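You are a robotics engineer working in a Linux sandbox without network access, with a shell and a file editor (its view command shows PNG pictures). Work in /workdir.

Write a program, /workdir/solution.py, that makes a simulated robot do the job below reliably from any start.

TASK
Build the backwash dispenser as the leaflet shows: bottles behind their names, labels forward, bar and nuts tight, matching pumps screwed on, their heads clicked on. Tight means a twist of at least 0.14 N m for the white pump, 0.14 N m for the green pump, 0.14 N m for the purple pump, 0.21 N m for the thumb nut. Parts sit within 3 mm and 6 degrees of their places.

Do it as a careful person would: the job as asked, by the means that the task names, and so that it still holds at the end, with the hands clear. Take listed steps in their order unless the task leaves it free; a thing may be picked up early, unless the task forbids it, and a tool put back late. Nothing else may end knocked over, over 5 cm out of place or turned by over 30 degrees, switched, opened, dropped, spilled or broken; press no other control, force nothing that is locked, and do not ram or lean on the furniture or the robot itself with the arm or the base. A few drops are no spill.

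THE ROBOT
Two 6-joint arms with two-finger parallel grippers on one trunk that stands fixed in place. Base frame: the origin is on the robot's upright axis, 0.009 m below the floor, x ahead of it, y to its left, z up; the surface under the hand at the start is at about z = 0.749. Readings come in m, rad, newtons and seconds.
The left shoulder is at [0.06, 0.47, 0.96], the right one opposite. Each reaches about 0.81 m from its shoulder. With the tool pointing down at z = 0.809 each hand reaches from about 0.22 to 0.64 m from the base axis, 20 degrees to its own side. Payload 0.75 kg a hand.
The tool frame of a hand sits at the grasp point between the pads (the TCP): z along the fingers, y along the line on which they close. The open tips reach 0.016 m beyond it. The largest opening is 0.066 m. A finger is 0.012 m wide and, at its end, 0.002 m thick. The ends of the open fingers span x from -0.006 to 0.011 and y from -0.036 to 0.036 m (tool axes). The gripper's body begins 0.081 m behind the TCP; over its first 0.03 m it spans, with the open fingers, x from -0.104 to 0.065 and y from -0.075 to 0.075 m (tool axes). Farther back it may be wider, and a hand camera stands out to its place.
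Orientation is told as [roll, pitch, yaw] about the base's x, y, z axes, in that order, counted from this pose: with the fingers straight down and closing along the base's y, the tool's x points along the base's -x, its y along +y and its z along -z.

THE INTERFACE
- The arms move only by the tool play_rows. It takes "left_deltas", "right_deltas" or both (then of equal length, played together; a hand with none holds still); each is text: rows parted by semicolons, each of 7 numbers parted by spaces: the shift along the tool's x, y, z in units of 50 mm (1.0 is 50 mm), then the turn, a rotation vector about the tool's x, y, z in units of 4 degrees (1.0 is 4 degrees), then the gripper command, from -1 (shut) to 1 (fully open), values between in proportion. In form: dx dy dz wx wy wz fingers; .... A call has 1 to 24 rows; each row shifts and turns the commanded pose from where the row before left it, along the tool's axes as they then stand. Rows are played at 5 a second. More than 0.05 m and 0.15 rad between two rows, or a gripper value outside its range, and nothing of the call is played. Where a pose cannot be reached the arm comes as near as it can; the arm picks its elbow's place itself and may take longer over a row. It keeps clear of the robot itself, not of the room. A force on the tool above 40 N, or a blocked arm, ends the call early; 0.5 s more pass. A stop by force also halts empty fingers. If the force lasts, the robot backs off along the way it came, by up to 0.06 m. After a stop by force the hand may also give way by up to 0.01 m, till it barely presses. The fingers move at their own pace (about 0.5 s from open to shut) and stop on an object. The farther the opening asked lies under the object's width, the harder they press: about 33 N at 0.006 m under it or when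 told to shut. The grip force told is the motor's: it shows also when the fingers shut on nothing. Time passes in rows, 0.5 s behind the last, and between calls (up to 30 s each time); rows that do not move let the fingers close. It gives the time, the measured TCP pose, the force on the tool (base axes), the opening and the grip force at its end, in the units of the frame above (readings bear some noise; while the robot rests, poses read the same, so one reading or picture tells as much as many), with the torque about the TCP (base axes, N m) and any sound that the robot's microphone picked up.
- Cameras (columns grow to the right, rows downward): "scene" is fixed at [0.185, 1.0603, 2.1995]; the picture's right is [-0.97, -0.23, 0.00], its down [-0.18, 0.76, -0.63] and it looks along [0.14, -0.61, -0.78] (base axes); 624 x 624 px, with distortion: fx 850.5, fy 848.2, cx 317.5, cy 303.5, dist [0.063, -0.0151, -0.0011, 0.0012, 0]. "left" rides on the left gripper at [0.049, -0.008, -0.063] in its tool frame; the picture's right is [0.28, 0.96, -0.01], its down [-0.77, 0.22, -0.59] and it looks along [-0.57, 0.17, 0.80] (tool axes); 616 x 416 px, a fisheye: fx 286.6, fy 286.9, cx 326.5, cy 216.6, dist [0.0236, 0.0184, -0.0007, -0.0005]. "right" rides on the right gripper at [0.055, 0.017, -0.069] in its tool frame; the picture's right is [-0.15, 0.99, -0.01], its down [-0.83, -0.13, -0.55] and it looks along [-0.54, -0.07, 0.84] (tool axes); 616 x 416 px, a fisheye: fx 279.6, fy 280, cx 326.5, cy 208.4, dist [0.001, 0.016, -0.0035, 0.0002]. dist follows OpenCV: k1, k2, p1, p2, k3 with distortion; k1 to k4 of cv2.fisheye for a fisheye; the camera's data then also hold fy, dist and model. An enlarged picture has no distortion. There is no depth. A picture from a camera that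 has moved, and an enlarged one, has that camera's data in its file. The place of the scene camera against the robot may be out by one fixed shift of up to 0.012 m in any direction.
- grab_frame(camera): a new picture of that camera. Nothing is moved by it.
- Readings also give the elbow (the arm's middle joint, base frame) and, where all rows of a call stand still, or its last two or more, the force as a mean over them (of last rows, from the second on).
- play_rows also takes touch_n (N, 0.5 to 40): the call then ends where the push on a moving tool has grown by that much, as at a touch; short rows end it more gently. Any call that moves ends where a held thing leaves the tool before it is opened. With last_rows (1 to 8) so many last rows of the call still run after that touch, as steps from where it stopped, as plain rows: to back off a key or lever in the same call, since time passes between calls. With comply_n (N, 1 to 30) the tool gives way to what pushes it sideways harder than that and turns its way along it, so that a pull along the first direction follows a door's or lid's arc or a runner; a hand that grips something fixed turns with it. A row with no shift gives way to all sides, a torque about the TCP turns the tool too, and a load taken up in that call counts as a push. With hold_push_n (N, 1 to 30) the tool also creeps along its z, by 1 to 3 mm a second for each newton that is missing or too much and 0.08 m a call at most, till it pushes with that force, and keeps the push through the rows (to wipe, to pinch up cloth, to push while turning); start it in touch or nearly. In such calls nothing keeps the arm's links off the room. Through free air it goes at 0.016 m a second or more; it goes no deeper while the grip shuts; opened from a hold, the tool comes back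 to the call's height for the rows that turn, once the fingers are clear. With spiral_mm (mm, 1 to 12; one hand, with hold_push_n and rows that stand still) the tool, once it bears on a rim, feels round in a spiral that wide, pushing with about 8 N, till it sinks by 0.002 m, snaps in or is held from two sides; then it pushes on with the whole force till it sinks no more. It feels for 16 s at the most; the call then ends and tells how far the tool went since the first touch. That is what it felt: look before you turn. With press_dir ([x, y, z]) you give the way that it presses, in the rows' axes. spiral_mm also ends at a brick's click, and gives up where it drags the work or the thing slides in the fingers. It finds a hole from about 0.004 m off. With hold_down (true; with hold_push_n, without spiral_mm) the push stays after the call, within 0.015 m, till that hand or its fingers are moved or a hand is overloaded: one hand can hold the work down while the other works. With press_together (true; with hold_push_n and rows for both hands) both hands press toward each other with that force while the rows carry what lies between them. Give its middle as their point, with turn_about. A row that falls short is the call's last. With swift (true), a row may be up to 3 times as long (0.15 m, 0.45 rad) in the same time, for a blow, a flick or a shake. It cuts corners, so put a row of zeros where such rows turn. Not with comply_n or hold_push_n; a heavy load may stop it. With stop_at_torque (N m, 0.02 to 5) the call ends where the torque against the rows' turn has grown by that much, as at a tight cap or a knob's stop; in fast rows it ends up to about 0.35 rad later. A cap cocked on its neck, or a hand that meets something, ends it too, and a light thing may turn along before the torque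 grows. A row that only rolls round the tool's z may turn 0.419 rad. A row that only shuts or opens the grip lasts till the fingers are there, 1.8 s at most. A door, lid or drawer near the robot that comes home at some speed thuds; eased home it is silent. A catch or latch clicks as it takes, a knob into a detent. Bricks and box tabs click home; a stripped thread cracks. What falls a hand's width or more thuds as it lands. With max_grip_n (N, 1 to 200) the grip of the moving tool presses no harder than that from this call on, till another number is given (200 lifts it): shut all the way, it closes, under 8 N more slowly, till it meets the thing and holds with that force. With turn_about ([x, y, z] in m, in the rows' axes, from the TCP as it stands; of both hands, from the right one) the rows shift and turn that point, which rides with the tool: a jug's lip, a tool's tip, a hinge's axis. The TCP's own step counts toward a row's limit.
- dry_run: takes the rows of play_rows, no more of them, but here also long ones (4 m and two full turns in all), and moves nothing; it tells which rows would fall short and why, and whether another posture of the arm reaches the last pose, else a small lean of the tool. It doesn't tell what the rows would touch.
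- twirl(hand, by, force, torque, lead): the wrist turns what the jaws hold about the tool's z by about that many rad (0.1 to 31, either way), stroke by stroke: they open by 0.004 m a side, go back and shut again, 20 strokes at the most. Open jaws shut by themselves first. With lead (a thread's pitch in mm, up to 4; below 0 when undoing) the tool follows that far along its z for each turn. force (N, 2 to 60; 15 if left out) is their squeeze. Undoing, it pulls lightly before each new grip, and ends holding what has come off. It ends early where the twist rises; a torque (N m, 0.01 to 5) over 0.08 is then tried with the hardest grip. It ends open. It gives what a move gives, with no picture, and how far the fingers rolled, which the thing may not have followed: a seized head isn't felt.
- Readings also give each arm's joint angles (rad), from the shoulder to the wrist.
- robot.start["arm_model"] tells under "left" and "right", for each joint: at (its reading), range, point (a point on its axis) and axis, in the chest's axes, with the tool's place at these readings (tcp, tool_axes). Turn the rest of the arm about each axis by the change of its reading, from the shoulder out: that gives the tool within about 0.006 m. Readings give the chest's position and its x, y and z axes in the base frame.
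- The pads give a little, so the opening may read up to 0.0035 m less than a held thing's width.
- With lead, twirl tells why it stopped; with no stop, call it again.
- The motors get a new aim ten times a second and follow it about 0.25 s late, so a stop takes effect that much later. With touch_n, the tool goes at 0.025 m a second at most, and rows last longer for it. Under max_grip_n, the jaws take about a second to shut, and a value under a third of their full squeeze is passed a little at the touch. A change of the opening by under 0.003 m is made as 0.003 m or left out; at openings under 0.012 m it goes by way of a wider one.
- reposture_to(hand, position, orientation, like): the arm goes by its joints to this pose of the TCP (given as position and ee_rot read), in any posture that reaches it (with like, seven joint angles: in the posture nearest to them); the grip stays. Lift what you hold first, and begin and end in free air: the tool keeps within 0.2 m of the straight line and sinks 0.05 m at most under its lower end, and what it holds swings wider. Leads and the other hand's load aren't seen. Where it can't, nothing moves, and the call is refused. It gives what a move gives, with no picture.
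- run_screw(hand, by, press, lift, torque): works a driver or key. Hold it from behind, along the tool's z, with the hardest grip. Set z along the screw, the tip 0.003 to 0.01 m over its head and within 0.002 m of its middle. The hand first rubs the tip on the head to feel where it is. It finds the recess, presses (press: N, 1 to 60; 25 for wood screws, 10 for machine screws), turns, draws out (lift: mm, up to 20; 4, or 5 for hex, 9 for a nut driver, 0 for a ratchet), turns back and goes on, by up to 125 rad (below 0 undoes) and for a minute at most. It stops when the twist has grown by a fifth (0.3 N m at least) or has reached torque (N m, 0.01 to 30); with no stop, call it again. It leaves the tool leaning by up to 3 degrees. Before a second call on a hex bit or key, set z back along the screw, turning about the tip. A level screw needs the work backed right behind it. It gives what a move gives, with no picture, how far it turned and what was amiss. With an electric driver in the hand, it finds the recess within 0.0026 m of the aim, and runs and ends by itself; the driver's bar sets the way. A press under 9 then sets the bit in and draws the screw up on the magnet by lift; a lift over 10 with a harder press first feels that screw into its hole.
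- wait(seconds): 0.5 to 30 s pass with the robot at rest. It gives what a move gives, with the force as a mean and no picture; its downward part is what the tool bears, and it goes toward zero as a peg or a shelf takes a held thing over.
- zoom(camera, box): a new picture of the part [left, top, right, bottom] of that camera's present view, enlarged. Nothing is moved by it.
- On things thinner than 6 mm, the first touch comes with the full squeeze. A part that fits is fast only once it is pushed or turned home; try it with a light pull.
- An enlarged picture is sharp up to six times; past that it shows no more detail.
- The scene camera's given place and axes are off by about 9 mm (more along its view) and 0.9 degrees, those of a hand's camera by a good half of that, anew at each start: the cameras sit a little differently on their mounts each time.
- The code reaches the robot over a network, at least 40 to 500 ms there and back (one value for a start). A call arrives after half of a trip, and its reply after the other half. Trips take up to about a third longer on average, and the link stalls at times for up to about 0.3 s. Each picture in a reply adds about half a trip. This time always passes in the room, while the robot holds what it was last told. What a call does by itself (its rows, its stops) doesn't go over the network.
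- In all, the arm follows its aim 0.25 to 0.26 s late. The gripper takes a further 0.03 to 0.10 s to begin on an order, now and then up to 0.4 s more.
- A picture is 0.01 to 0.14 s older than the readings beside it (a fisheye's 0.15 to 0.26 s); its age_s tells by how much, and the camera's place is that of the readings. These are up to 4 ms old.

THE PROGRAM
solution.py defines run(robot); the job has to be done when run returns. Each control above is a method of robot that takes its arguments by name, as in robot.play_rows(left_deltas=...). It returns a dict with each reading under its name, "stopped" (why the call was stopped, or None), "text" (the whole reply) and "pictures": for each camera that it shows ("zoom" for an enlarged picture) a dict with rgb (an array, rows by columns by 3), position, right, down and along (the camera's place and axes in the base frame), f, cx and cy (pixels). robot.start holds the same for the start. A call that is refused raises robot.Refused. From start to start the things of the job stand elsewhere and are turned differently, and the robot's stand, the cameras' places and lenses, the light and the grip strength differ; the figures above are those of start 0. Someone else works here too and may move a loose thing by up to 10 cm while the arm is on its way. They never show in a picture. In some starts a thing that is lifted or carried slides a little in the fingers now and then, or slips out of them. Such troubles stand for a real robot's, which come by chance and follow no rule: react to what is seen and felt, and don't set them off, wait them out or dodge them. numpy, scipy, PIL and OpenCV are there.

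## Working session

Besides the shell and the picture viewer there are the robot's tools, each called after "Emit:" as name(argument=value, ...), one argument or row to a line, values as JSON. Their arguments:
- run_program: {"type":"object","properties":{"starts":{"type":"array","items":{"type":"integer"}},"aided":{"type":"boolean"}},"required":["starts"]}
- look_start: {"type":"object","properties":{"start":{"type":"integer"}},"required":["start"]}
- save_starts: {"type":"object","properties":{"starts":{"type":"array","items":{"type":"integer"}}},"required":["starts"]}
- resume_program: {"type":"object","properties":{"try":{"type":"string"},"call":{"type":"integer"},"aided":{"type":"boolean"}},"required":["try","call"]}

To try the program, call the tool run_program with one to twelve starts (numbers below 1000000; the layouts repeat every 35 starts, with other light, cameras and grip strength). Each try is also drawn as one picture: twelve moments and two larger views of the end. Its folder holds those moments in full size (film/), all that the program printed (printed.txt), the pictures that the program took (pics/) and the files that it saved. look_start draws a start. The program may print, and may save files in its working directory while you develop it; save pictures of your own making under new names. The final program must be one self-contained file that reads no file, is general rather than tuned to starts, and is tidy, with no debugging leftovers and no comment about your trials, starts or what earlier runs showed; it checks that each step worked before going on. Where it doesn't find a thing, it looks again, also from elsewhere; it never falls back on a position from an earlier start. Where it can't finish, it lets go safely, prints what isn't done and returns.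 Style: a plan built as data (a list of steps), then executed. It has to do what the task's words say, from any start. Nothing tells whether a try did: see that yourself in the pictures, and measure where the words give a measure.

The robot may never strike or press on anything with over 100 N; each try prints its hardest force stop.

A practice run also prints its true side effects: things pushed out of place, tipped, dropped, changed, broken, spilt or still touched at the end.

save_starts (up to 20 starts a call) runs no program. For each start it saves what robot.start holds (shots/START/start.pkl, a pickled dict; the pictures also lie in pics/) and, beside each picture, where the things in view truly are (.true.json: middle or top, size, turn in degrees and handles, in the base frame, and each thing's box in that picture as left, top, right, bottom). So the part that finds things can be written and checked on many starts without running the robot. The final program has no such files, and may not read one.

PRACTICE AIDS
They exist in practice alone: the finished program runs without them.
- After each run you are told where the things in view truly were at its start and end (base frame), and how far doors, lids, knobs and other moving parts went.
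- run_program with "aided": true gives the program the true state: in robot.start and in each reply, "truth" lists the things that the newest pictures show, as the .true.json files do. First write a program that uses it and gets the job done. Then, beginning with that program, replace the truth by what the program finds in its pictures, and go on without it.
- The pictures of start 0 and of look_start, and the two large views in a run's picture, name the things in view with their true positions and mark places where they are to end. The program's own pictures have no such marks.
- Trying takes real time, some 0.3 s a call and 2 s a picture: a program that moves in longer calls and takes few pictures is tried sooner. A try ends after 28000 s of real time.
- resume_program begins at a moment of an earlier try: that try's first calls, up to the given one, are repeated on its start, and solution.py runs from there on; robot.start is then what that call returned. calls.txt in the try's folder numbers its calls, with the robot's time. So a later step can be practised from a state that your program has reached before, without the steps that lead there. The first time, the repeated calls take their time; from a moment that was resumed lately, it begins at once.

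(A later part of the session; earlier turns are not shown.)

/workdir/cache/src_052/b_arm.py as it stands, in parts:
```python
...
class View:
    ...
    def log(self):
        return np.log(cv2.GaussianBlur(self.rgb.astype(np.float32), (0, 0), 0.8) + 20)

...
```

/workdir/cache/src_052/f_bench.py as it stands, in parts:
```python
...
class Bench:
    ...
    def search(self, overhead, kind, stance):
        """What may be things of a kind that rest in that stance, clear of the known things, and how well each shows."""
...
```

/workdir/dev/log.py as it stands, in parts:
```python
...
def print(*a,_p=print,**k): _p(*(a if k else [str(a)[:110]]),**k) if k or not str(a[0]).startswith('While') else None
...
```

Emit:
run_program(
  starts=[97,98,99,100,101,102,103,104,105,106,107,108],
  aided=true,
)

```text
start 97: the program ran to its end; ended at 2196 s after 1437 calls; force stops 0; side effects: none; picture: runs/052_start97/film.png
truly, at the start (base frame, m): dispenser base middle [0.519, 0.025, 0.796], turned 166.0 degrees; white shampoo bottle middle [0.656, 0.496, 0.794], turned -108.0 degrees; green conditioner bottle middle [0.601, 0.375, 0.794], turned -45.0 degrees; purple toner bottle middle [0.642, 0.275, 0.794], turned 84.0 degrees; locking bar middle [0.511, 0.319, 0.748], turned -82.0 degrees; white pump middle [0.591, -0.297, 0.811], turned 54.0 degrees; white pump head middle [0.498, -0.291, 0.743], turned -11.0 degrees; green pump middle [0.566, -0.357, 0.811], turned 110.0 degrees; green pump head middle [0.314, -0.34, 0.743], turned -149.0 degrees; purple pump middle [0.616, -0.236, 0.811], turned 29.0 degrees; purple pump head middle [0.464, -0.225, 0.743], turned 34.0 degrees; thumb nut middle [0.42, -0.134, 0.739], turned -106.0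 degrees; thumb nut middle [0.335, -0.172, 0.739], turned -106.0 degrees; bar rest middle [0.508, 0.321, 0.738], turned -100.0 degrees
truly, at the end (base frame, m): dispenser base middle [0.339, -0.043, 0.796], turned -96.0 degrees; white shampoo bottle middle [0.348, 0.035, 0.807], turned -96.0 degrees; green conditioner bottle middle [0.339, -0.043, 0.807], turned -96.0 degrees; purple toner bottle middle [0.331, -0.121, 0.807], turned 174.0 degrees; locking bar middle [0.339, -0.044, 0.843], turned -96.0 degrees; white pump middle [0.348, 0.035, 0.829], turned 46.0 degrees; white pump head middle [0.336, 0.036, 0.893], turned -97.0 degrees; green pump middle [0.339, -0.043, 0.829], turned 106.0 degrees; green pump head middle [0.328, -0.042, 0.893], turned -96.0 degrees; purple pump middle [0.331, -0.121, 0.829], turned -18.0 degrees; purple pump head middle [0.32, -0.12, 0.893], turned -96.0 degrees; thumb nut middle [0.323, -0.187, 0.854], turned 110.0 degrees; thumb nut middle [0.354, 0.101, 0.854], turned -22.0 degrees

start 98: the program ran to its end; ended at 1912 s after 1372 calls; force stops 0; side effects: none; picture: runs/052_start98/film.png
truly, at the start (base frame, m): dispenser base middle [0.468, -0.074, 0.806], turned -3.0 degrees; white shampoo bottle middle [0.52, 0.372, 0.805], turned -75.0 degrees; green conditioner bottle middle [0.572, 0.254, 0.805], turned 68.0 degrees; purple toner bottle middle [0.612, 0.122, 0.805], turned -116.0 degrees; locking bar middle [0.403, 0.145, 0.764], turned 77.0 degrees; white pump middle [0.587, -0.328, 0.821], turned 23.0 degrees; white pump head middle [0.444, -0.193, 0.76], turned -76.0 degrees; green pump middle [0.578, -0.386, 0.821], turned 158.0 degrees; green pump head middle [0.433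, -0.408, 0.76], turned -94.0 degrees; purple pump middle [0.596, -0.271, 0.821], turned 60.0 degrees; purple pump head middle [0.319, -0.38, 0.76], turned -101.0 degrees; thumb nut middle [0.494, -0.246, 0.756], turned -70.0 degrees; thumb nut middle [0.293, -0.258, 0.756], turned -95.0 degrees; bar rest middle [0.4, 0.147, 0.755], turned -105.0 degrees; pump stand middle [0.587, -0.328, 0.797], turned -99.0 degrees; leaflet middle [0.775, 0.043, 0.881], turned -96.0 degrees
truly, at the end (base frame, m): dispenser base middle [0.281, -0.054, 0.806], turned 87.0 degrees; white shampoo bottle middle [0.279, -0.123, 0.816], turned 87.0 degrees; green conditioner bottle middle [0.282, -0.053, 0.816], turned 87.0 degrees; purple toner bottle middle [0.285, 0.016, 0.816], turned 87.0 degrees; locking bar middle [0.281, -0.053, 0.849], turned 87.0 degrees; white pump middle [0.279, -0.123, 0.836], turned 123.0 degrees; white pump head middle [0.289, -0.124, 0.894], turned 86.0 degrees; green pump middle [0.282, -0.053, 0.836], turned -90.0 degrees; green pump head middle [0.292, -0.054, 0.894], turned 87.0 degrees; purple pump middle [0.285, 0.016, 0.836], turned 158.0 degrees; purple pump head middle [0.295, 0.015, 0.894], turned 88.0 degrees; thumb nut middle [0.275, -0.183, 0.858], turned 171.0 degrees; thumb nut middle [0.288, 0.075, 0.858], turned -103.0 degrees

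start 99: the program ran to its end; ended at 2047 s after 1435 calls; force stops 0; side effects: none; picture: runs/052_start99/film.png
truly, at the start (base frame, m): dispenser base middle [0.551, -0.061, 0.8], turned 96.0 degrees; white shampoo bottle middle [0.542, 0.258, 0.798], turned -90.0 degrees; green conditioner bottle middle [0.54, 0.389, 0.798], turned 83.0 degrees; purple toner bottle middle [0.448, 0.232, 0.798], turned -137.0 degrees; locking bar middle [0.358, 0.262, 0.751], turned 86.0 degrees; white pump middle [0.603, -0.396, 0.816], turned 44.0 degrees; white pump head middle [0.407, -0.293, 0.747], turned -58.0 degrees; green pump middle [0.581, -0.459, 0.816], turned 161.0 degrees; green pump head middle [0.36, -0.389, 0.747], turned -61.0 degrees; purple pump middle [0.624, -0.334, 0.816], turned -61.0 degrees; purple pump head middle [0.432, -0.426, 0.747], turned -71.0 degrees; thumb nut middle [0.302, -0.115, 0.743], turned -120.0 degrees; thumb nut middle [0.361, -0.241, 0.743], turned -82.0 degrees; bar rest middle [0.353, 0.262, 0.742], turned -107.0 degrees
truly, at the end (base frame, m): dispenser base middle [0.383, -0.032, 0.8], turned 122.0 degrees; white shampoo bottle middle [0.426, -0.099, 0.811], turned 122.0 degrees; green conditioner bottle middle [0.383, -0.032, 0.811], turned 122.0 degrees; purple toner bottle middle [0.341, 0.035, 0.811], turned 123.0 degrees; locking bar middle [0.383, -0.033, 0.848], turned 122.0 degrees; white pump middle [0.426, -0.099, 0.834], turned 25.0 degrees; white pump head middle [0.435, -0.093, 0.898], turned 121.0 degrees; green pump middle [0.383, -0.032, 0.834], turned 148.0 degrees; green pump head middle [0.393, -0.026, 0.898], turned 123.0 degrees; purple pump middle [0.341, 0.035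, 0.834], turned -74.0 degrees; purple pump head middle [0.348, 0.043, 0.899], turned 139.0 degrees; thumb nut middle [0.461, -0.156, 0.859], turned 140.0 degrees; thumb nut middle [0.305, 0.092, 0.859], turned -2.0 degrees

start 100: the program ran to its end; ended at 2305 s after 1403 calls; force stops 0; side effects: none; picture: runs/052_start100/film.png
truly, at the start (base frame, m): dispenser base middle [0.575, 0.02, 0.808], turned -87.0 degrees; white shampoo bottle middle [0.515, 0.406, 0.807], turned -56.0 degrees; green conditioner bottle middle [0.657, 0.264, 0.807], turned -159.0 degrees; purple toner bottle middle [0.531, 0.279, 0.807], turned -71.0 degrees; locking bar middle [0.42, 0.25, 0.761], turned -91.0 degrees; white pump middle [0.559, -0.214, 0.824], turned -3.0 degrees; white pump head middle [0.412, -0.126, 0.756], turned 20.0 degrees; green pump middle [0.554, -0.343, 0.824], turned 100.0 degrees; green pump head middle [0.355, -0.266, 0.756], turned -135.0 degrees; purple pump middle [0.556, -0.279, 0.824], turned 67.0 degrees; purple pump head middle [0.433, -0.081, 0.756], turned -84.0 degrees; thumb nut middle [0.364, -0.368, 0.753], turned -105.0 degrees; thumb nut middle [0.406, -0.218, 0.753], turned -60.0 degrees; bar rest middle [0.417, 0.255, 0.752], turned -91.0 degrees; pump stand middle [0.556, -0.279, 0.798], turned -93.0 degrees
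truly, at the end (base frame, m): dispenser base middle [0.364, -0.023, 0.808], turned -91.0 degrees; white shampoo bottle middle [0.364, 0.055, 0.819], turned -90.0 degrees; green conditioner bottle middle [0.364, -0.023, 0.819], turned -91.0 degrees; purple toner bottle middle [0.364, -0.101, 0.819], turned -91.0 degrees; locking bar middle [0.363, -0.024, 0.856], turned 90.0 degrees; white pump middle [0.364, 0.055, 0.842], turned -48.0 degrees; white pump head middle [0.353, 0.055, 0.906], turned -91.0 degrees; green pump middle [0.364, -0.023, 0.842], turned 71.0 degrees; green pump head middle [0.353, -0.023, 0.906], turned -90.0 degrees; purple pump middle [0.364, -0.101, 0.842], turned 27.0 degrees; purple pump head middle [0.352, -0.101, 0.906], turned -91.0 degrees; thumb nut middle [0.362, -0.168, 0.867], turned 136.0 degrees; thumb nut middle [0.365, 0.121, 0.867], turned 93.0 degrees

start 101: the program ran to its end; ended at 2098 s after 1405 calls; force stops 0; side effects: none; picture: runs/052_start101/film.png
truly, at the start (base frame, m): dispenser base middle [0.519, 0.004, 0.813], turned -177.0 degrees; white shampoo bottle middle [0.614, 0.421, 0.811], turned -67.0 degrees; green conditioner bottle middle [0.602, 0.317, 0.811], turned 170.0 degrees; purple toner bottle middle [0.524, 0.39, 0.811], turned -71.0 degrees; locking bar middle [0.43, 0.353, 0.763], turned 124.0 degrees; white pump middle [0.659, -0.281, 0.829], turned -113.0 degrees; white pump head middle [0.447, -0.127, 0.759], turned 111.0 degrees; green pump middle [0.638, -0.344, 0.829], turned 132.0 degrees; green pump head middle [0.539, -0.196, 0.759], turned -72.0 degrees; purple pump middle [0.68, -0.219, 0.829], turned -131.0 degrees; purple pump head middle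 [0.511, -0.262, 0.759], turned -85.0 degrees; thumb nut middle [0.482, -0.374, 0.756], turned 9.0 degrees; thumb nut middle [0.433, -0.237, 0.756], turned -92.0 degrees; pump stand middle [0.659, -0.281, 0.801], turned -109.0 degrees; bar rest middle [0.432, 0.357, 0.754], turned -74.0 degrees
truly, at the end (base frame, m): dispenser base middle [0.359, 0.032, 0.813], turned 95.0 degrees; white shampoo bottle middle [0.366, -0.048, 0.824], turned 94.0 degrees; green conditioner bottle middle [0.358, 0.032, 0.824], turned 96.0 degrees; purple toner bottle middle [0.352, 0.112, 0.824], turned 95.0 degrees; locking bar middle [0.359, 0.032, 0.861], turned 95.0 degrees; white pump middle [0.366, -0.048, 0.847], turned 37.0 degrees; white pump head middle [0.377, -0.047, 0.911], turned 94.0 degrees; green pump middle [0.358, 0.032, 0.847], turned -76.0 degrees; green pump head middle [0.37, 0.033, 0.911], turned 95.0 degrees; purple pump middle [0.352, 0.112, 0.847], turned 12.0 degrees; purple pump head middle [0.364, 0.113, 0.912], turned 98.0 degrees; thumb nut middle [0.372, -0.114, 0.872], turned -173.0 degrees; thumb nut middle [0.346, 0.178, 0.872], turned 10.0 degrees

start 102: the program ran to its end; ended at 2315 s after 1448 calls; force stops 0; side effects: none; picture: runs/052_start102/film.png
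truly, at the start (base frame, m): dispenser base middle [0.485, -0.047, 0.804], turned 20.0 degrees; white shampoo bottle middle [0.583, 0.234, 0.803], turned -88.0 degrees; green conditioner bottle middle [0.601, 0.318, 0.803], turned -125.0 degrees; purple toner bottle middle [0.604, 0.432, 0.803], turned -119.0 degrees; locking bar middle [0.423, 0.261, 0.755], turned 81.0 degrees; white pump middle [0.631, -0.335, 0.82], turned -125.0 degrees; white pump head middle [0.513, -0.243, 0.751], turned -13.0 degrees; green pump middle [0.65, -0.399, 0.82], turned -1.0 degrees; green pump head middle [0.45, -0.417, 0.751], turned -56.0 degrees; purple pump middle [0.613, -0.271, 0.82], turned -75.0 degrees; purple pump head middle [0.359, -0.335, 0.751], turned 154.0 degrees; thumb nut middle [0.338, -0.269, 0.747], turned -39.0 degrees; thumb nut middle [0.324, -0.208, 0.747], turned -104.0 degrees; pump stand middle [0.631, -0.335, 0.793], turned -74.0 degrees; bar rest middle [0.426, 0.256, 0.746], turned -111.0 degrees
truly, at the end (base frame, m): dispenser base middle [0.378, -0.055, 0.804], turned 114.0 degrees; white shampoo bottle middle [0.41, -0.128, 0.816], turned 113.0 degrees; green conditioner bottle middle [0.378, -0.054, 0.816], turned 114.0 degrees; purple toner bottle middle [0.346, 0.018, 0.816], turned 113.0 degrees; locking bar middle [0.376, -0.055, 0.853], turned -67.0 degrees; white pump middle [0.41, -0.128, 0.838], turned -166.0 degrees; white pump head middle [0.421, -0.124, 0.904], turned 113.0 degrees; green pump middle [0.378, -0.054, 0.838], turned -26.0 degrees; green pump head middle [0.388, -0.05, 0.904], turned 113.0 degrees; purple pump middle [0.346, 0.018, 0.838], turned -113.0 degrees; purple pump head middle [0.357, 0.022, 0.904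], turned 113.0 degrees; thumb nut middle [0.319, 0.08, 0.864], turned -149.0 degrees; thumb nut middle [0.437, -0.191, 0.864], turned -173.0 degrees

start 103: the program ran to its end; ended at 2047 s after 1382 calls; force stops 0; side effects: none; picture: runs/052_start103/film.png
truly, at the start (base frame, m): dispenser base middle [0.473, 0.011, 0.808], turned 177.0 degrees; white shampoo bottle middle [0.526, 0.185, 0.806], turned -42.0 degrees; green conditioner bottle middle [0.636, 0.39, 0.806], turned 170.0 degrees; purple toner bottle middle [0.619, 0.266, 0.806], turned 86.0 degrees; locking bar middle [0.429, 0.264, 0.764], turned 78.0 degrees; white pump middle [0.472, -0.323, 0.822], turned 173.0 degrees; white pump head middle [0.312, -0.266, 0.76], turned 65.0 degrees; green pump middle [0.513, -0.366, 0.822], turned 70.0 degrees; green pump head middle [0.398, -0.227, 0.76], turned 94.0 degrees; purple pump middle [0.555, -0.409, 0.822], turned -65.0 degrees; purple pump head middle [0.262, -0.389, 0.76], turned -80.0 degrees; thumb nut middle [0.354, -0.139, 0.756], turned -65.0 degrees; thumb nut middle [0.447, -0.198, 0.756], turned -59.0 degrees; pump stand middle [0.513, -0.366, 0.798], turned -46.0 degrees
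truly, at the end (base frame, m): dispenser base middle [0.306, -0.04, 0.808], turned -97.0 degrees; white shampoo bottle middle [0.315, 0.031, 0.818], turned -97.0 degrees; green conditioner bottle middle [0.307, -0.04, 0.818], turned -96.0 degrees; purple toner bottle middle [0.298, -0.111, 0.818], turned -97.0 degrees; locking bar middle [0.307, -0.041, 0.851], turned 83.0 degrees; white pump middle [0.315, 0.031, 0.838], turned -154.0 degrees; white pump head middle [0.305, 0.032, 0.897], turned -96.0 degrees; green pump middle [0.307, -0.04, 0.838], turned 164.0 degrees; green pump head middle [0.296, -0.039, 0.897], turned -97.0 degrees; purple pump middle [0.298, -0.111, 0.838], turned 33.0 degrees; purple pump head middle [0.288, -0.11, 0.897], turned -97.0 degrees; thumb nut middle [0.322, 0.092, 0.861], turned -57.0 degrees; thumb nut middle [0.291, -0.172, 0.861], turned -129.0 degrees

start 104: the program ran to its end; ended at 2184 s after 1536 calls; force stops 0; side effects: none; picture: runs/052_start104/film.png
truly, at the start (base frame, m): dispenser base middle [0.493, -0.002, 0.792], turned -96.0 degrees; white shampoo bottle middle [0.562, 0.223, 0.791], turned 65.0 degrees; green conditioner bottle middle [0.596, 0.327, 0.791], turned 103.0 degrees; purple toner bottle middle [0.552, 0.423, 0.791], turned -69.0 degrees; locking bar middle [0.419, 0.19, 0.747], turned 84.0 degrees; white pump middle [0.556, -0.296, 0.807], turned -177.0 degrees; white pump head middle [0.449, -0.28, 0.743], turned -85.0 degrees; green pump middle [0.612, -0.406, 0.807], turned 6.0 degrees; green pump head middle [0.449, -0.223, 0.743], turned -101.0 degrees; purple pump middle [0.584, -0.351, 0.807], turned 17.0 degrees; purple pump head middle [0.332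, -0.348, 0.743], turned -159.0 degrees; thumb nut middle [0.346, -0.158, 0.74], turned -63.0 degrees; thumb nut middle [0.285, -0.287, 0.74], turned -104.0 degrees; bar rest middle [0.417, 0.188, 0.738], turned -103.0 degrees; pump stand middle [0.584, -0.351, 0.782], turned -63.0 degrees
truly, at the end (base frame, m): dispenser base middle [0.316, -0.04, 0.792], turned -97.0 degrees; white shampoo bottle middle [0.326, 0.034, 0.803], turned -99.0 degrees; green conditioner bottle middle [0.316, -0.039, 0.803], turned -97.0 degrees; purple toner bottle middle [0.307, -0.113, 0.803], turned -99.0 degrees; locking bar middle [0.315, -0.039, 0.837], turned -97.0 degrees; white pump middle [0.326, 0.034, 0.824], turned -126.0 degrees; white pump head middle [0.449, -0.28, 0.743], turned -85.0 degrees; green pump middle [0.316, -0.039, 0.824], turned 73.0 degrees; green pump head middle [0.449, -0.223, 0.743], turned -101.0 degrees; purple pump middle [0.307, -0.113, 0.824], turned 71.0 degrees; purple pump head middle [0.332, -0.348, 0.743], turned -159.0 degrees; thumb nut middle [0.334, 0.096, 0.847], turned 155.0 degrees; thumb nut middle [0.299, -0.175, 0.847], turned -128.0 degrees
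('Stopped: too many tries went wrong. Not done: screw the purple pump tight; click the white head on; click th

start 105: the program ran to its end; ended at 2151 s after 1325 calls; force stops 0; side effects: none; picture: runs/052_start105/film.png
truly, at the start (base frame, m): dispenser base middle [0.518, 0.0, 0.806], turned 124.0 degrees; white shampoo bottle middle [0.553, 0.294, 0.804], turned -109.0 degrees; green conditioner bottle middle [0.549, 0.153, 0.804], turned -88.0 degrees; purple toner bottle middle [0.638, 0.326, 0.804], turned -117.0 degrees; locking bar middle [0.46, 0.327, 0.765], turned 54.0 degrees; white pump middle [0.511, -0.311, 0.82], turned -93.0 degrees; white pump head middle [0.353, -0.396, 0.759], turned 76.0 degrees; green pump middle [0.494, -0.256, 0.82], turned -64.0 degrees; green pump head middle [0.293, -0.324, 0.759], turned -60.0 degrees; purple pump middle [0.529, -0.367, 0.82], turned -136.0 degrees; purple pump head middle [0.4, -0.267, 0.759], turned 116.0 degrees; thumb nut middle [0.314, -0.141, 0.756], turned -51.0 degrees; thumb nut middle [0.299, -0.248, 0.756], turned 93.0 degrees; pump stand middle [0.511, -0.311, 0.796], turned -73.0 degrees; bar rest middle [0.459, 0.333, 0.756], turned -104.0 degrees
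truly, at the end (base frame, m): dispenser base middle [0.318, -0.026, 0.806], turned 86.0 degrees; white shampoo bottle middle [0.314, -0.096, 0.816], turned 86.0 degrees; green conditioner bottle middle [0.317, -0.026, 0.816], turned 86.0 degrees; purple toner bottle middle [0.322, 0.044, 0.816], turned 87.0 degrees; locking bar middle [0.317, -0.027, 0.848], turned 86.0 degrees; white pump middle [0.314, -0.096, 0.836], turned 47.0 degrees; white pump head middle [0.324, -0.096, 0.893], turned 87.0 degrees; green pump middle [0.317, -0.026, 0.836], turned 68.0 degrees; green pump head middle [0.327, -0.027, 0.893], turned 87.0 degrees; purple pump middle [0.322, 0.044, 0.836], turned 105.0 degrees; purple pump head middle [0.332, 0.044, 0.893], turned 87.0 degrees; thumb nut middle [0.309, -0.155, 0.858], turned -71.0 degrees; thumb nut middle [0.326, 0.103, 0.858], turned -17.0 degrees

start 106: the program ran to its end; ended at 2328 s after 1540 calls; force stops 0; side effects: none; picture: runs/052_start106/film.png
truly, at the start (base frame, m): dispenser base middle [0.495, -0.051, 0.798], turned 15.0 degrees; white shampoo bottle middle [0.656, 0.163, 0.797], turned -56.0 degrees; green conditioner bottle middle [0.557, 0.375, 0.797], turned -100.0 degrees; purple toner bottle middle [0.511, 0.252, 0.797], turned -167.0 degrees; locking bar middle [0.427, 0.215, 0.752], turned 90.0 degrees; white pump middle [0.582, -0.284, 0.813], turned -144.0 degrees; white pump head middle [0.446, -0.264, 0.748], turned -98.0 degrees; green pump middle [0.542, -0.237, 0.813], turned -65.0 degrees; green pump head middle [0.385, -0.514, 0.748], turned -93.0 degrees; purple pump middle [0.622, -0.332, 0.813], turned 78.0 degrees; purple pump head middle [0.412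, -0.315, 0.748], turned -125.0 degrees; thumb nut middle [0.32, -0.282, 0.745], turned 22.0 degrees; thumb nut middle [0.362, -0.393, 0.745], turned -84.0 degrees; pump stand middle [0.582, -0.284, 0.788], turned -50.0 degrees; bar rest middle [0.424, 0.215, 0.743], turned -90.0 degrees
truly, at the end (base frame, m): dispenser base middle [0.334, -0.04, 0.798], turned 86.0 degrees; white shampoo bottle middle [0.33, -0.114, 0.809], turned 86.0 degrees; green conditioner bottle middle [0.333, -0.041, 0.809], turned 86.0 degrees; purple toner bottle middle [0.339, 0.034, 0.809], turned 86.0 degrees; locking bar middle [0.334, -0.039, 0.844], turned 86.0 degrees; white pump middle [0.33, -0.114, 0.83], turned 165.0 degrees; white pump head middle [0.341, -0.115, 0.892], turned 87.0 degrees; green pump middle [0.333, -0.041, 0.83], turned -112.0 degrees; green pump head middle [0.344, -0.041, 0.891], turned 86.0 degrees; purple pump middle [0.339, 0.034, 0.83], turned 51.0 degrees; purple pump head middle [0.349, 0.034, 0.892], turned 87.0 degrees; thumb nut middle [0.325, -0.178, 0.854], turned -151.0 degrees; thumb nut middle [0.343, 0.098, 0.854], turned -83.0 degrees

start 107: the program ran to its end; ended at 2201 s after 1300 calls; force stops 0; side effects: none; picture: runs/052_start107/film.png
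truly, at the start (base frame, m): dispenser base middle [0.565, -0.034, 0.808], turned -97.0 degrees; white shampoo bottle middle [0.489, 0.324, 0.807], turned -153.0 degrees; green conditioner bottle middle [0.631, 0.401, 0.807], turned -58.0 degrees; purple toner bottle middle [0.594, 0.206, 0.807], turned -94.0 degrees; locking bar middle [0.387, 0.265, 0.763], turned -84.0 degrees; white pump middle [0.594, -0.43, 0.823], turned -61.0 degrees; white pump head middle [0.408, -0.378, 0.759], turned -49.0 degrees; green pump middle [0.666, -0.332, 0.823], turned 122.0 degrees; green pump head middle [0.585, -0.254, 0.759], turned 73.0 degrees; purple pump middle [0.63, -0.381, 0.823], turned 80.0 degrees; purple pump head middle [0.408, -0.465, 0.759], turned 84.0 degrees; thumb nut middle [0.482, -0.217, 0.756], turned -89.0 degrees; thumb nut middle [0.376, -0.226, 0.756], turned -72.0 degrees; bar rest middle [0.382, 0.262, 0.755], turned -95.0 degrees
truly, at the end (base frame, m): dispenser base middle [0.37, -0.037, 0.808], turned -92.0 degrees; white shampoo bottle middle [0.372, 0.036, 0.819], turned -92.0 degrees; green conditioner bottle middle [0.37, -0.038, 0.819], turned -92.0 degrees; purple toner bottle middle [0.368, -0.11, 0.819], turned -92.0 degrees; locking bar middle [0.37, -0.037, 0.853], turned -92.0 degrees; white pump middle [0.372, 0.036, 0.84], turned -29.0 degrees; white pump head middle [0.362, 0.036, 0.9], turned -92.0 degrees; green pump middle [0.37, -0.038, 0.84], turned 156.0 degrees; green pump head middle [0.359, -0.037, 0.899], turned -92.0 degrees; purple pump middle [0.368, -0.11, 0.84], turned 106.0 degrees; purple pump head middle [0.357, -0.11, 0.899], turned -93.0 degrees; thumb nut middle [0.375, 0.098, 0.863], turned -121.0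 degrees; thumb nut middle [0.365, -0.173, 0.863], turned -36.0 degrees

start 108: the program ran to its end; ended at 2656 s after 1675 calls; force stops 0; side effects: none; picture: runs/052_start108/film.png
truly, at the start (base frame, m): dispenser base middle [0.492, 0.024, 0.808], turned 6.0 degrees; white shampoo bottle middle [0.642, 0.24, 0.806], turned -98.0 degrees; green conditioner bottle middle [0.664, 0.37, 0.806], turned 119.0 degrees; purple toner bottle middle [0.549, 0.153, 0.806], turned 18.0 degrees; locking bar middle [0.384, 0.247, 0.764], turned 97.0 degrees; white pump middle [0.633, -0.259, 0.822], turned 146.0 degrees; white pump head middle [0.467, -0.205, 0.758], turned -73.0 degrees; green pump middle [0.564, -0.359, 0.822], turned -103.0 degrees; green pump head middle [0.497, -0.418, 0.758], turned -112.0 degrees; purple pump middle [0.599, -0.309, 0.822], turned 91.0 degrees; purple pump head middle [0.337, -0.148, 0.758], turned -62.0 degrees; thumb nut middle [0.332, -0.235, 0.755], turned -53.0 degrees; thumb nut middle [0.341, -0.327, 0.755], turned -143.0 degrees; pump stand middle [0.599, -0.309, 0.797], turned -125.0 degrees; bar rest middle [0.387, 0.246, 0.754], turned -89.0 degrees
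truly, at the end (base frame, m): dispenser base middle [0.334, -0.032, 0.808], turned 93.0 degrees; white shampoo bottle middle [0.338, -0.105, 0.818], turned 93.0 degrees; green conditioner bottle middle [0.335, -0.031, 0.818], turned 93.0 degrees; purple toner bottle middle [0.33, 0.041, 0.818], turned 93.0 degrees; locking bar middle [0.335, -0.033, 0.853], turned 93.0 degrees; white pump middle [0.338, -0.105, 0.839], turned 57.0 degrees; white pump head middle [0.349, -0.104, 0.9], turned 93.0 degrees; green pump middle [0.335, -0.031, 0.839], turned 167.0 degrees; green pump head middle [0.346, -0.031, 0.899], turned 91.0 degrees; purple pump middle [0.33, 0.041, 0.839], turned 11.0 degrees; purple pump head middle [0.341, 0.042, 0.9], turned 94.0 degrees; thumb nut middle [0.342, -0.168, 0.862], turned 75.0 degrees; thumb nut middle [0.327, 0.104, 0.862], turned -66.0 degrees
```

```bash
cd /workdir && python3 sumlog.py 052 | cut -c1-170; echo; W=170 N=24 ./lg 052 97 0 700 'label|purple bottle'; echo; W=170 N=14 ./lg 052 99 1350 1500 'fit|seated|home|EXC'
```

```text
== 97 1437/2196  15 click the purple head on cpu150 J12 BAD 1 ['bottle [74.6  0.2  0.3] y-90 t0']
    1244 MOVED green pump head [ 20. -89. 0.] yaw -2.0 tilt 0 since 1238
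    1244 EXC the green head is not where it was
== 98 1372/1912  15 click the purple head on cpu74 J12 ok
    180 !! (right hand): the held thing left the tool
== 99 1435/2047  15 click the purple head on cpu68 J12 BAD 1 ['head [77.4 -9.5  0.3] y17 t1']
    608 EXC the nut isn't screwed down
    1117 EXC the purple pump isn't screwed down
== 100 1403/2305  15 click the purple head on cpu74 J12 ok
    585 !! the left tool went since the first touch: [-0.0006, 0.0008, -0.015] | (left hand): it s
    587 !! the left tool went since the first touch: [0.0007, -0.0008, -0.0093] | (left hand): it 
== 101 1405/2097  15 click the purple head on cpu76 J12 ok
== 102 1448/2315  15 click the purple head on cpu94 J12 ok
    181 !! (right hand): the held thing left the tool
    580 MOVED nut [ 357. -227. 747.] 0
    580 EXC the nut is not where it was
== 103 1382/2047  15 click the purple head on cpu69 J12 ok
    1280 EXC the green head isn't clicked on
== 104 1536/2184  12 screw the purple pump tight cpu78 J12 BAD 3 ['head [ 224.2  162.8 -143.5] y12 t0', 'head [ 167.   155.8 -143.5] y-4 t0', 'head [ 306.7   53.9 -143.5]
    1098,1161,1222,1284,1347 EXC the purple pump isn't screwed down
== 105 1325/2151  15 click the purple head on cpu160 J12 ok
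    1043 MOVED white pump head [-21. -94. 0.] yaw -8.0 tilt 0 since 1035
    1043 EXC the white head is not where it was
== 106 1540/2327  15 click the purple head on cpu97 J12 ok
    395 !! (left hand): the held thing left the tool
    396 EXC the green bottle slipped out of the fingers
== 107 1300/2200  15 click the purple head on cpu70 J12 ok
== 108 1675/2655  15 click the purple head on cpu104 J12 ok
    354 !! (left hand): the held thing left the tool
    355,450 EXC the white bottle slipped out of the fingers
    449,756,946 !! (right hand): the held thing left the tool
    757 EXC the nut slipped out of the fingers
    944 EXC the nut doesn't lie in the fingers as it should
    947 EXC in recover the nut slipped out of the fingers

67 found purple bottle [644.8 270.5 735.2] y84.0 t0.0 s1.051
67 STEP 1 find the bottles' labels cpu27
67 label white bottle 0 1.00 -1.00 0.00 0.00
67 label green bottle 0 0.99 -0.32 0.00 -1.00
76 label purple bottle 3 0.54 -0.96 -0.84 0.00
393 STEP 6 stand the purple bottle behind its name cpu45
393 pick purple bottle left lean 0.5 cost 2.0 r 0.62->0.61 to [445. 0. 735.] y157.5 t0.0
399 fit#33 purple bottle 0.85 [0.2 -0.6 0.7 0. 0. 0.1] [645. 269.9 735.7] y174.0 t0.0 T[642 275 794] y84 t0
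416 fit#34 purple bottle 0.85 [1.7 0.3 0. 4.2 -9.5 -1.8] [646.5 270.1 766.9] y174.0 t0.6 T[643 275 826] y85 t0
420 fit#35 purple bottle 0.84 [-0.3 -0.1 0.1 -0.5 -0.2 0.6] [445.7 -3.6 779.9] y157.1 t0.6 T[444 1 839] y68 t0
435 fit#36 purple bottle 0.86 [-2. 2. -0.1 0. 0. -4.4] [444.5 -0.5 734.9] y157.3 t0.0 T[444 3 794] y68 t0
435 pick purple bottle right lean 0.5 cost 0.7 r 0.61->0.44 to [330.5 -124.5 746.9] y-96.8 t0.0
444 fit#37 purple bottle 0.75 [0.5 0.8 -0.7 0. 0. -0.] [445. 0.3 734.2] y157.3 t0.0 T[444 3 794] y68 t0
462 fit#38 purple bottle 0.77 [0.3 -0.3 0.7 -0.1 2.9 2.5] [446.4 0.2 765.2] y157.3 t0.2 T[445 3 825] y68 t0
466 fit#40 purple bottle 0.77 [0.1 -0.5 -0.3 0.9 1.3 -0.4] [338.8 -174.8 899.7] y-96.8 t0.5 T[339 -173 959] y173 t1
473 fit#43 purple bottle 0.80 [0.1 0. -0.1 0.1 -0.2 -1.7] [330. -123.1 794.9] y-96.9 t0.4 T[330 -121 854] y173 t0
499 fit#45 purple bottle 0.80 [0.7 0.2 0.3 5.6 -6.6 -0.4] [330.8 -122. 747.4] y-96.6 t0.5 T[331 -121 807] y173 t0
499 seated purple bottle True [0.5 1.4 0.3 6.2 4.9 2.1]

1365 fit#166 purple head 0.79 [0.6 1.2 1.9 57.9 -52.4 6.1] [439.6 -422.6 770.3] y-70.9 t4.7 T[433 -426 778] y-71 t0
1370 fit#167 purple pump 0.75 [-0.7 -0.4 0.6 0. 0. 0.] [336.3 32.7 861.8] y121.9 t0.0 T[341 35 834] y-76 t0
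1371 fit#168 purple head 0.79 ALT7(0.77) [0.2 0.5 -0.5 30.1 -13.6 -3.5] [287.7 26.6 945.6] y121.9 t2.0 T[302 35 956] y122 t4
1375 fit#169 purple pump 0.65 [0.6 0.6 -0.6 0. 0. -0.] [336.9 33.3 861.2] y121.9 t0.0 T[341 35 834] y-76 t0
1375 fit#170 purple pump 0.70 [0.1 0.1 0.3 0. 0. 0.] [337. 33.5 861.5] y121.9 t0.0 T[341 35 834] y-76 t0
1376 fit#171 purple head 0.79 [0.1 0.1 0.1 9. -5.1 -0.8] [336.8 31.5 924.5] y122.0 t0.6 T[351 40 934] y122 t3
1393 fit#172 purple pump 0.65 [0.4 1.2 0.5 0. 0. 0.] [337.3 34.7 861.9] y121.9 t0.0 T[341 36 834] y-75 t0
1394 fit#173 purple head 0.80 [-0.1 0.4 -1.2 14.3 -5.4 0.8] [337.1 34.5 893.4] y122.5 t2.1 T[350 42 904] y123 t4
1394 fit#174 purple head 0.80 [-0. 0.1 0. 11.1 0.4 2.4] [337.1 34.6 893.4] y122.6 t2.7 T[350 42 904] y123 t4
1394 seated purple head True [-0.2 -0.1 4.7 44.1 -14.2 12.2]
1402 fit#175 purple pump 0.67 [-0. -0.3 0.3 0. 0. 0.] [337.3 34.4 862.3] y121.9 t0.0 T[341 36 834] y-75 t0
1403 fit#176 purple head 0.78 [0.1 -0.2 0.9 2.8 -5. -6.3] [337.1 34.1 894.6] y122.3 t2.9 T[350 42 904] y123 t4
1403 fit#177 purple head 0.79 [0. 0. -0. 0.2 -1.6 0.1] [337.2 34.1 894.6] y122.3 t3.0 T[350 42 904] y123 t4
1403 seated purple head True [-0.2 -0.3 5.6 47.1 -21. 6.2]
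```

```bash
cd /workdir && grep -n "screw the purple pump" runs/052_start104/log.txt | head -3; W=170 N=40 ./lg 052 104 1020 1250 'fit.*(pump|base)|seated|home|EXC|twist|roll'; sed -n '/^def bottle_side/,/^def name_plates/p' src/f_bench.py; grep -n "^def \|^class " src/f_bench.py
```

```text
294:1004/1443 STEP 12 screw the purple pump tight cpu64
329:1128/1614 STEP 12 screw the purple pump tight cpu67
348:1190/1700 STEP 12 screw the purple pump tight cpu69
1027 fit#102 purple pump 0.67 [0.6 -0.4 0.7 -2.5 21.7 -4.8] [575.6 -356.1 932.] y-0.5 t1.2 T[585 -350 907] y17 t0
1030 fit#104 purple pump 0.77 [-0.2 -0.1 -0.2 4. -0.7 -1.6] [334.4 -139.8 968.4] y43.9 t1.3 T[342 -136 945] y62 t2
1037 fit#107 purple pump 0.79 [-0.1 0.1 -0.4 -0.9 1.7 -1.2] [299.1 -116.6 889.9] y44.4 t0.6 T[306 -113 866] y62 t1
1053 fit#108 purple pump 0.69 [0.5 -0.7 1.8 5.1 6.6 -0.3] [300. -116.1 854.6] y43.9 t0.9 T[307 -113 830] y62 t0
1053 seated purple pump True [0.9 -0.5 8.6 -3. 12.6 -0.1]
1057 fit#109 purple pump 0.70 [-1.5 -0.7 -1.6 0.8 -19.1 0.3] [298.5 -116.9 853.] y43.9 t0.5 T[307 -113 830] y62 t0
1057 seated purple pump True [-0.6 -1.3 7. -2.2 -6.5 0.]
1070 roll 4.74 M0.02 [298.7 -118. 865.2]
1077 roll 4.75 M0.01 [298.1 -118.2 863.2]
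1085 roll 2.72 M-0.26 [299.1 -116. 864.4]
1090 twist 0.03 0.08 0.09 0.23 0.36
1095 fit#110 base 0.77 [-0. 0.1 0.1 0. 0. 0.] [310.2 -44.3 731.8] y-98.1 t0.0 T[316 -40 792] y-97 t0
1095 fit#111 base 0.77 [0. 0. 0. 0. 0. -0.] [310.2 -44.3 731.8] y-98.1 t0.0 T[316 -40 792] y-97 t0
1098 fit#112 purple pump 0.59 [0.3 -1.4 1.9 6.7 1.1 0.1] [299.2 -117.3 850.] y43.9 t0.2 T[307 -113 824] y71 t0
1098 home purple pump False [0.1 -1.8 4. 4.6 -5.4 0.]
1098 EXC Setback the purple pump isn't screwed down
1128 fit#113 base 0.75 [-0. 0.5 0.3 0. 0. -0.4] [310.2 -43.8 732.1] y-98.1 t0.0 T[316 -40 792] y-97 t0
1134 fit#117 purple pump 0.71 [-0.6 -0.6 -3.9 -2.6 -5.6 -0.] [298.6 -117.4 846.5] y43.9 t0.6 T[307 -113 824] y71 t0
1134 seated purple pump True [-0.4 -2.4 0.1 2. -11. 0.]
1148 roll 0.06 M-0.31 [298.7 -117.3 866.8]
1153 twist 0.03 0.06 0.02 0.33 0.3
1158 fit#118 base 0.73 [-0.1 -0.8 -0.5 0. 0. 0.1] [310.1 -44.6 731.6] y-98.1 t0.0 T[316 -40 792] y-97 t0
1158 fit#119 base 0.73 [0. -0. -0. 0. 0. 0.] [310.1 -44.6 731.6] y-98.1 t0.0 T[316 -40 792] y-97 t0
1160 roll 1.59 M0.03 [299.6 -118.2 903.1]
1161 fit#120 purple pump 0.66 [0.3 -0.7 3.6 -2.3 11.5 -0.1] [299.2 -117.3 849.5] y43.9 t0.3 T[307 -113 824] y72 t0
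1161 home purple pump False [0.2 -1.5 3.6 -0.2 0.5 0.]
1161 EXC Setback the purple pump isn't screwed down
1190 fit#121 base 0.72 [0.1 0.7 0.3 0. 0. 0.] [310.2 -43.9 732.] y-98.1 t0.0 T[316 -40 792] y-97 t0
1196 fit#125 purple pump 0.70 [-0.7 -0.9 -2.3 2.2 -10.8 0.1] [298.6 -117.5 847.6] y43.9 t0.5 T[307 -113 824] y72 t0
1196 seated purple pump True [-0.5 -2.4 1.3 2. -10.3 0.]
1209 roll 0.11 M-0.25 [298.9 -116.8 866.9]
1214 twist 0.05 0.06 0.07 0.3 0.48
1219 fit#126 base 0.72 [-0.1 -0.5 -0.2 0. 0. 0.2] [310.1 -44.4 731.8] y-98.1 t0.0 T[316 -40 792] y-97 t0
1219 fit#127 base 0.72 [-0. -0. -0. 0. 0. -0.] [310.1 -44.4 731.8] y-98.1 t0.0 T[316 -40 792] y-97 t0
1221 roll 1.59 M0.04 [299.9 -116.6 904.7]
1222 fit#128 purple pump 0.64 [0.3 -1.1 3.9 -4.7 13.3 -0.1] [299.2 -117.4 850.4] y43.9 t0.5 T[307 -113 824] y71 t0
1222 home purple pump False [0.2 -1.8 4.3 -2.7 3. 0.]
1222 EXC Setback the purple pump isn't screwed down
def bottle_side(bottle, side):
    """Points where a label would be on that side of the bottle, counted from the front, and the side's normal."""
    turn = rot_z(side * np.pi / 2)
    return bottle.outer(LABEL.reshape(-1, 3) @ turn.T), -bottle.pose[:3, :3] @ turn[:, 1]


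def lettering(bottle, side, views, others):
    """From -1 (blank) to 1 (printed), what the views show of a side of a bottle. Coarse or grazing ones count less."""
    points, normal = bottle_side(bottle, side)
    total, weight = 0.0, 0.0
    for view in views:
        way, seen = view.eye - points.mean(0), view.sees(points, others)
        detail = view.f * (way @ normal) / (way @ way)
        trust = np.clip((detail - 200) / 250, 0, 1) * np.clip((unit(way) @ normal - 0.1) / 0.25, 0, 1)
        if trust and seen.mean() > 0.7:
            patch = sample(view.log, view.project(points)).mean(-1).reshape(LABEL.shape[:2])
            fine = np.percentile(np.abs(patch - cv2.GaussianBlur(patch, (0, 0), 2.5)).ravel()[seen], 65)
            total, weight = total + trust * np.clip((fine - 0.015) / 0.007, -1, 1), weight + trust
    return total / max(weight, 1)


def face_spout_forward(head, views, others):
    """Turn the head's frame to where the spout shows, between two edges, if that is clearly not at its front."""
    spout = Shape()
    for side in (-1, 1):
        spout.line([0, -14, 16.7], [0, -28, 16.7], 10, 2.9 * side)

    def clearness(pose):
        trial, total = Thing("spout", pose, head.size, spout), 0.0
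        for view in views:
            points = trial.outer(spout.edges(trial.inner(view.eye)))
            seen, pixels = view.sees(points, others).reshape(2, -1).all(0), view.project(points)
            reach = 2 + int(0.0005 * view.f / norm(view.eye - head.place))
            clear = nearest_edges(view, pixels, unit(pixels - np.roll(pixels, 10, 0)), reach)[1].reshape(2, -1)
            paint = sample(view.log, view.project(np.vstack([head.outer([0, 0, 0.018]), points.reshape(2, -1, 3).mean(0)])))
            total += np.sum(seen * clear.min(0) / (1 + norm(paint[1:] - paint[0]) ** 2))
        return total

    views = [view for view in views if view.sees(head.outer(head.shape.points)).any()]
    best = max((head.pose @ frame(axes=rot_z(yaw)) for yaw in np.arange(0, 2 * np.pi, 0.06)), key=clearness)
    if clearness(best) > 1.2 * clearness(head.pose) + 1:
        head.pose = best


def name_plates(base, side):
14:def greenness(points, view, things):
19:def likeness(tint, paint):
23:def painted(view, part, table):
34:class Stain:
98:def swing_of(thing):
104:def free_play(thing):
111:def varied(thing, chance):
121:def bottle_side(bottle, side):
127:def lettering(bottle, side, views, others):
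142:def face_spout_forward(head, views, others):
165:def name_plates(base, side):
171:def colours_of_names(base, side, view, things):
179:class Bench:
```

```bash
cd /workdir && W=170 N=16 ./lg 052 99 1404 1500 'fit|seated|home|EXC|grasp|!!'; ls runs/052_start97/pics | sed -n '30,60p' | tr '\n' ' '; python3 - <<'EOF'
import glob,re
R={'nut':[],'pump':[]}; H={'nut':[],'pump':[],'head':[]}
for f in glob.glob('/workdir/runs/0[45][2-8]_start*/log.txt'):
    tot=0
    for l in open(f):
        if 'STEP' in l: tot=0
        m=re.search(r'roll ([\d.]+) M',l)
        if m and abs(float(m[1])-1.59)>.015: tot+=float(m[1])
        m=re.search(r'home (?:\w+ )?(nut|pump|head) (\w+) \[(.*)\]',l)
        if m:
            H[m[1]].append(float(m[3].split()[2]))
            if m[1]!='head': R[m[1]].append(tot)
import numpy as np
for k in R: print(k,len(R[k]),np.round(np.sort(R[k])[:22],1),np.percentile(R[k],[10,50,90,100]))
for k in H: print(k,len(H[k]),np.percentile(H[k],[0,2,10,50,90,98,100]))
EOF
```

```text
1418 !! heard: snap
1430 fit#178 purple pump 0.62 [-0.6 -1.8 -0.1 0. 0. 0.] [336.8 32.6 862.2] y121.9 t0.0 T[341 35 834] y-74 t0
1430 fit#179 purple head 0.63 [0.2 0.5 -1.9 -30.6 0. 31.] [336.9 33. 888.7] y124.0 t1.5 T[348 43 899] y139 t1
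1430 home purple head True [0.2 0.4 -0.2 16.8 -20.1 37.4]
037_zoom.png 040_zoom.json 040_zoom.png 042_zoom.json 042_zoom.png 045_zoom.json 045_zoom.png 047_zoom.json 047_zoom.png 051_zoom.json 051_zoom.png 052_zoom.json 052_zoom.png 056_zoom.json 056_zoom.png 058_zoom.json 058_zoom.png 061_zoom.json 061_zoom.png 063_zoom.json 063_zoom.png 069_zoom.json 069_zoom.png 071_zoom.json 071_zoom.png 074_zoom.json 074_zoom.png 076_zoom.json 076_zoom.png 080_zoom.json 080_zoom.png nut 87 [ 0.1 31.4 31.7 31.7 31.8 32.9 33.  33.  33.1 33.2 33.4 33.4 33.5 33.5
 33.8 34.5 34.5 34.7 35.1 35.1 35.1 35.2] [33.146 38.28  42.838 45.48 ]
pump 137 [ 0.   0.   0.1  0.1  0.1  0.1  0.1  0.1  0.1  0.1  0.2 10.1 10.1 10.2
 10.2 10.3 10.3 10.3 10.3 10.4 10.4 10.5] [10.206 12.24  14.408 14.91 ]
nut 87 [-1.6   -1.356 -0.64   0.6    2.3    2.9    3.4  ]
pump 137 [-3.3   -1.884 -1.     0.6    2.44   4.084  4.4  ]
head 126 [-2.4  -1.3  -0.9  -0.2   0.6   1.65  2.  ]
```

```bash
cd /workdir && cat mont.py | head -20; python3 mont.py v/a.jpg 3 400 runs/052_start97/pics/0{71,74,76}_zoom.png runs/052_start99/f179.jpg runs/052_start99/f177.jpg runs/052_start97/f033.jpg
```

```text
import sys,cv2,numpy as np
def mont(files,out,cols=3,w=None):
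    ims=[cv2.imread(f) if isinstance(f,str) else f for f in files]
    if w: ims=[cv2.resize(i,(w,int(i.shape[0]*w/i.shape[1])),interpolation=cv2.INTER_AREA) for i in ims]
    H=max(i.shape[0] for i in ims);W=max(i.shape[1] for i in ims)
    rows=(len(ims)+cols-1)//cols
    M=np.zeros((rows*H,cols*W,3),np.uint8)
    for k,i in enumerate(ims):
        y,x=(k//cols)*H,(k%cols)*W
        M[y:y+i.shape[0],x:x+i.shape[1]]=i
        if isinstance(files[k],str):
            cv2.putText(M,'/'.join(files[k].split('/')[-3:]).replace('/pics','')[-34:],(x+4,y+14),0,0.45,(0,255,255),1)
    cv2.imwrite(out,M)
if __name__=='__main__':
    out,cols,w=sys.argv[1],int(sys.argv[2]),int(sys.argv[3])
    mont(sys.argv[4:],out,cols,w or None)
```

View /workdir/v/a.jpg

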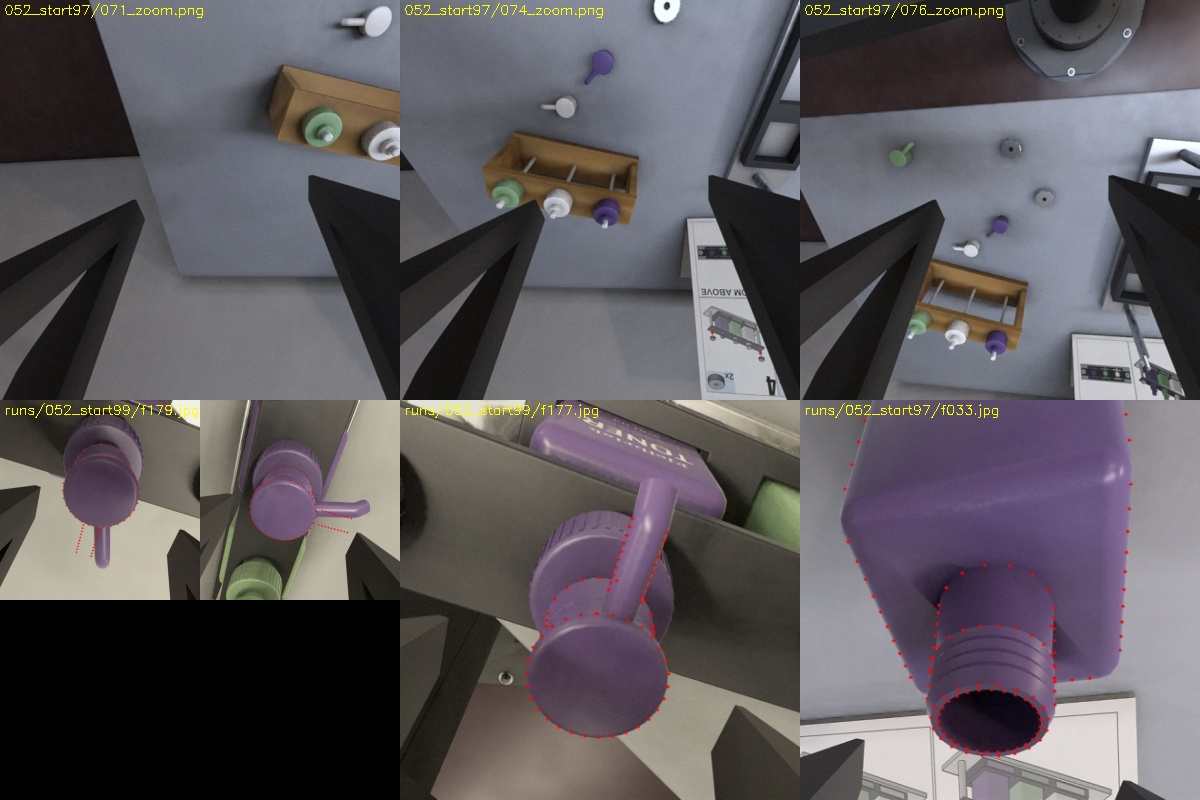

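```bash
cd /workdir && ls runs/052_start97/pics/*.png | sed -n '30,44p' | xargs -n1 basename | tr '\n' ' '; python3 mont.py v/a.jpg 4 330 $(ls runs/052_start97/pics/*.png | sed -n '22,25p;32p;35,38p')
```

```text
080_zoom.png 081_zoom.png 082_zoom.png 083_zoom.png 084_zoom.png 085_zoom.png 089_zoom.png 094_zoom.png 096_zoom.png 1003_zoom.png 1007_zoom.png 1008_zoom.png 1014_zoom.png 1015_zoom.png 1030_zoom.png 
```

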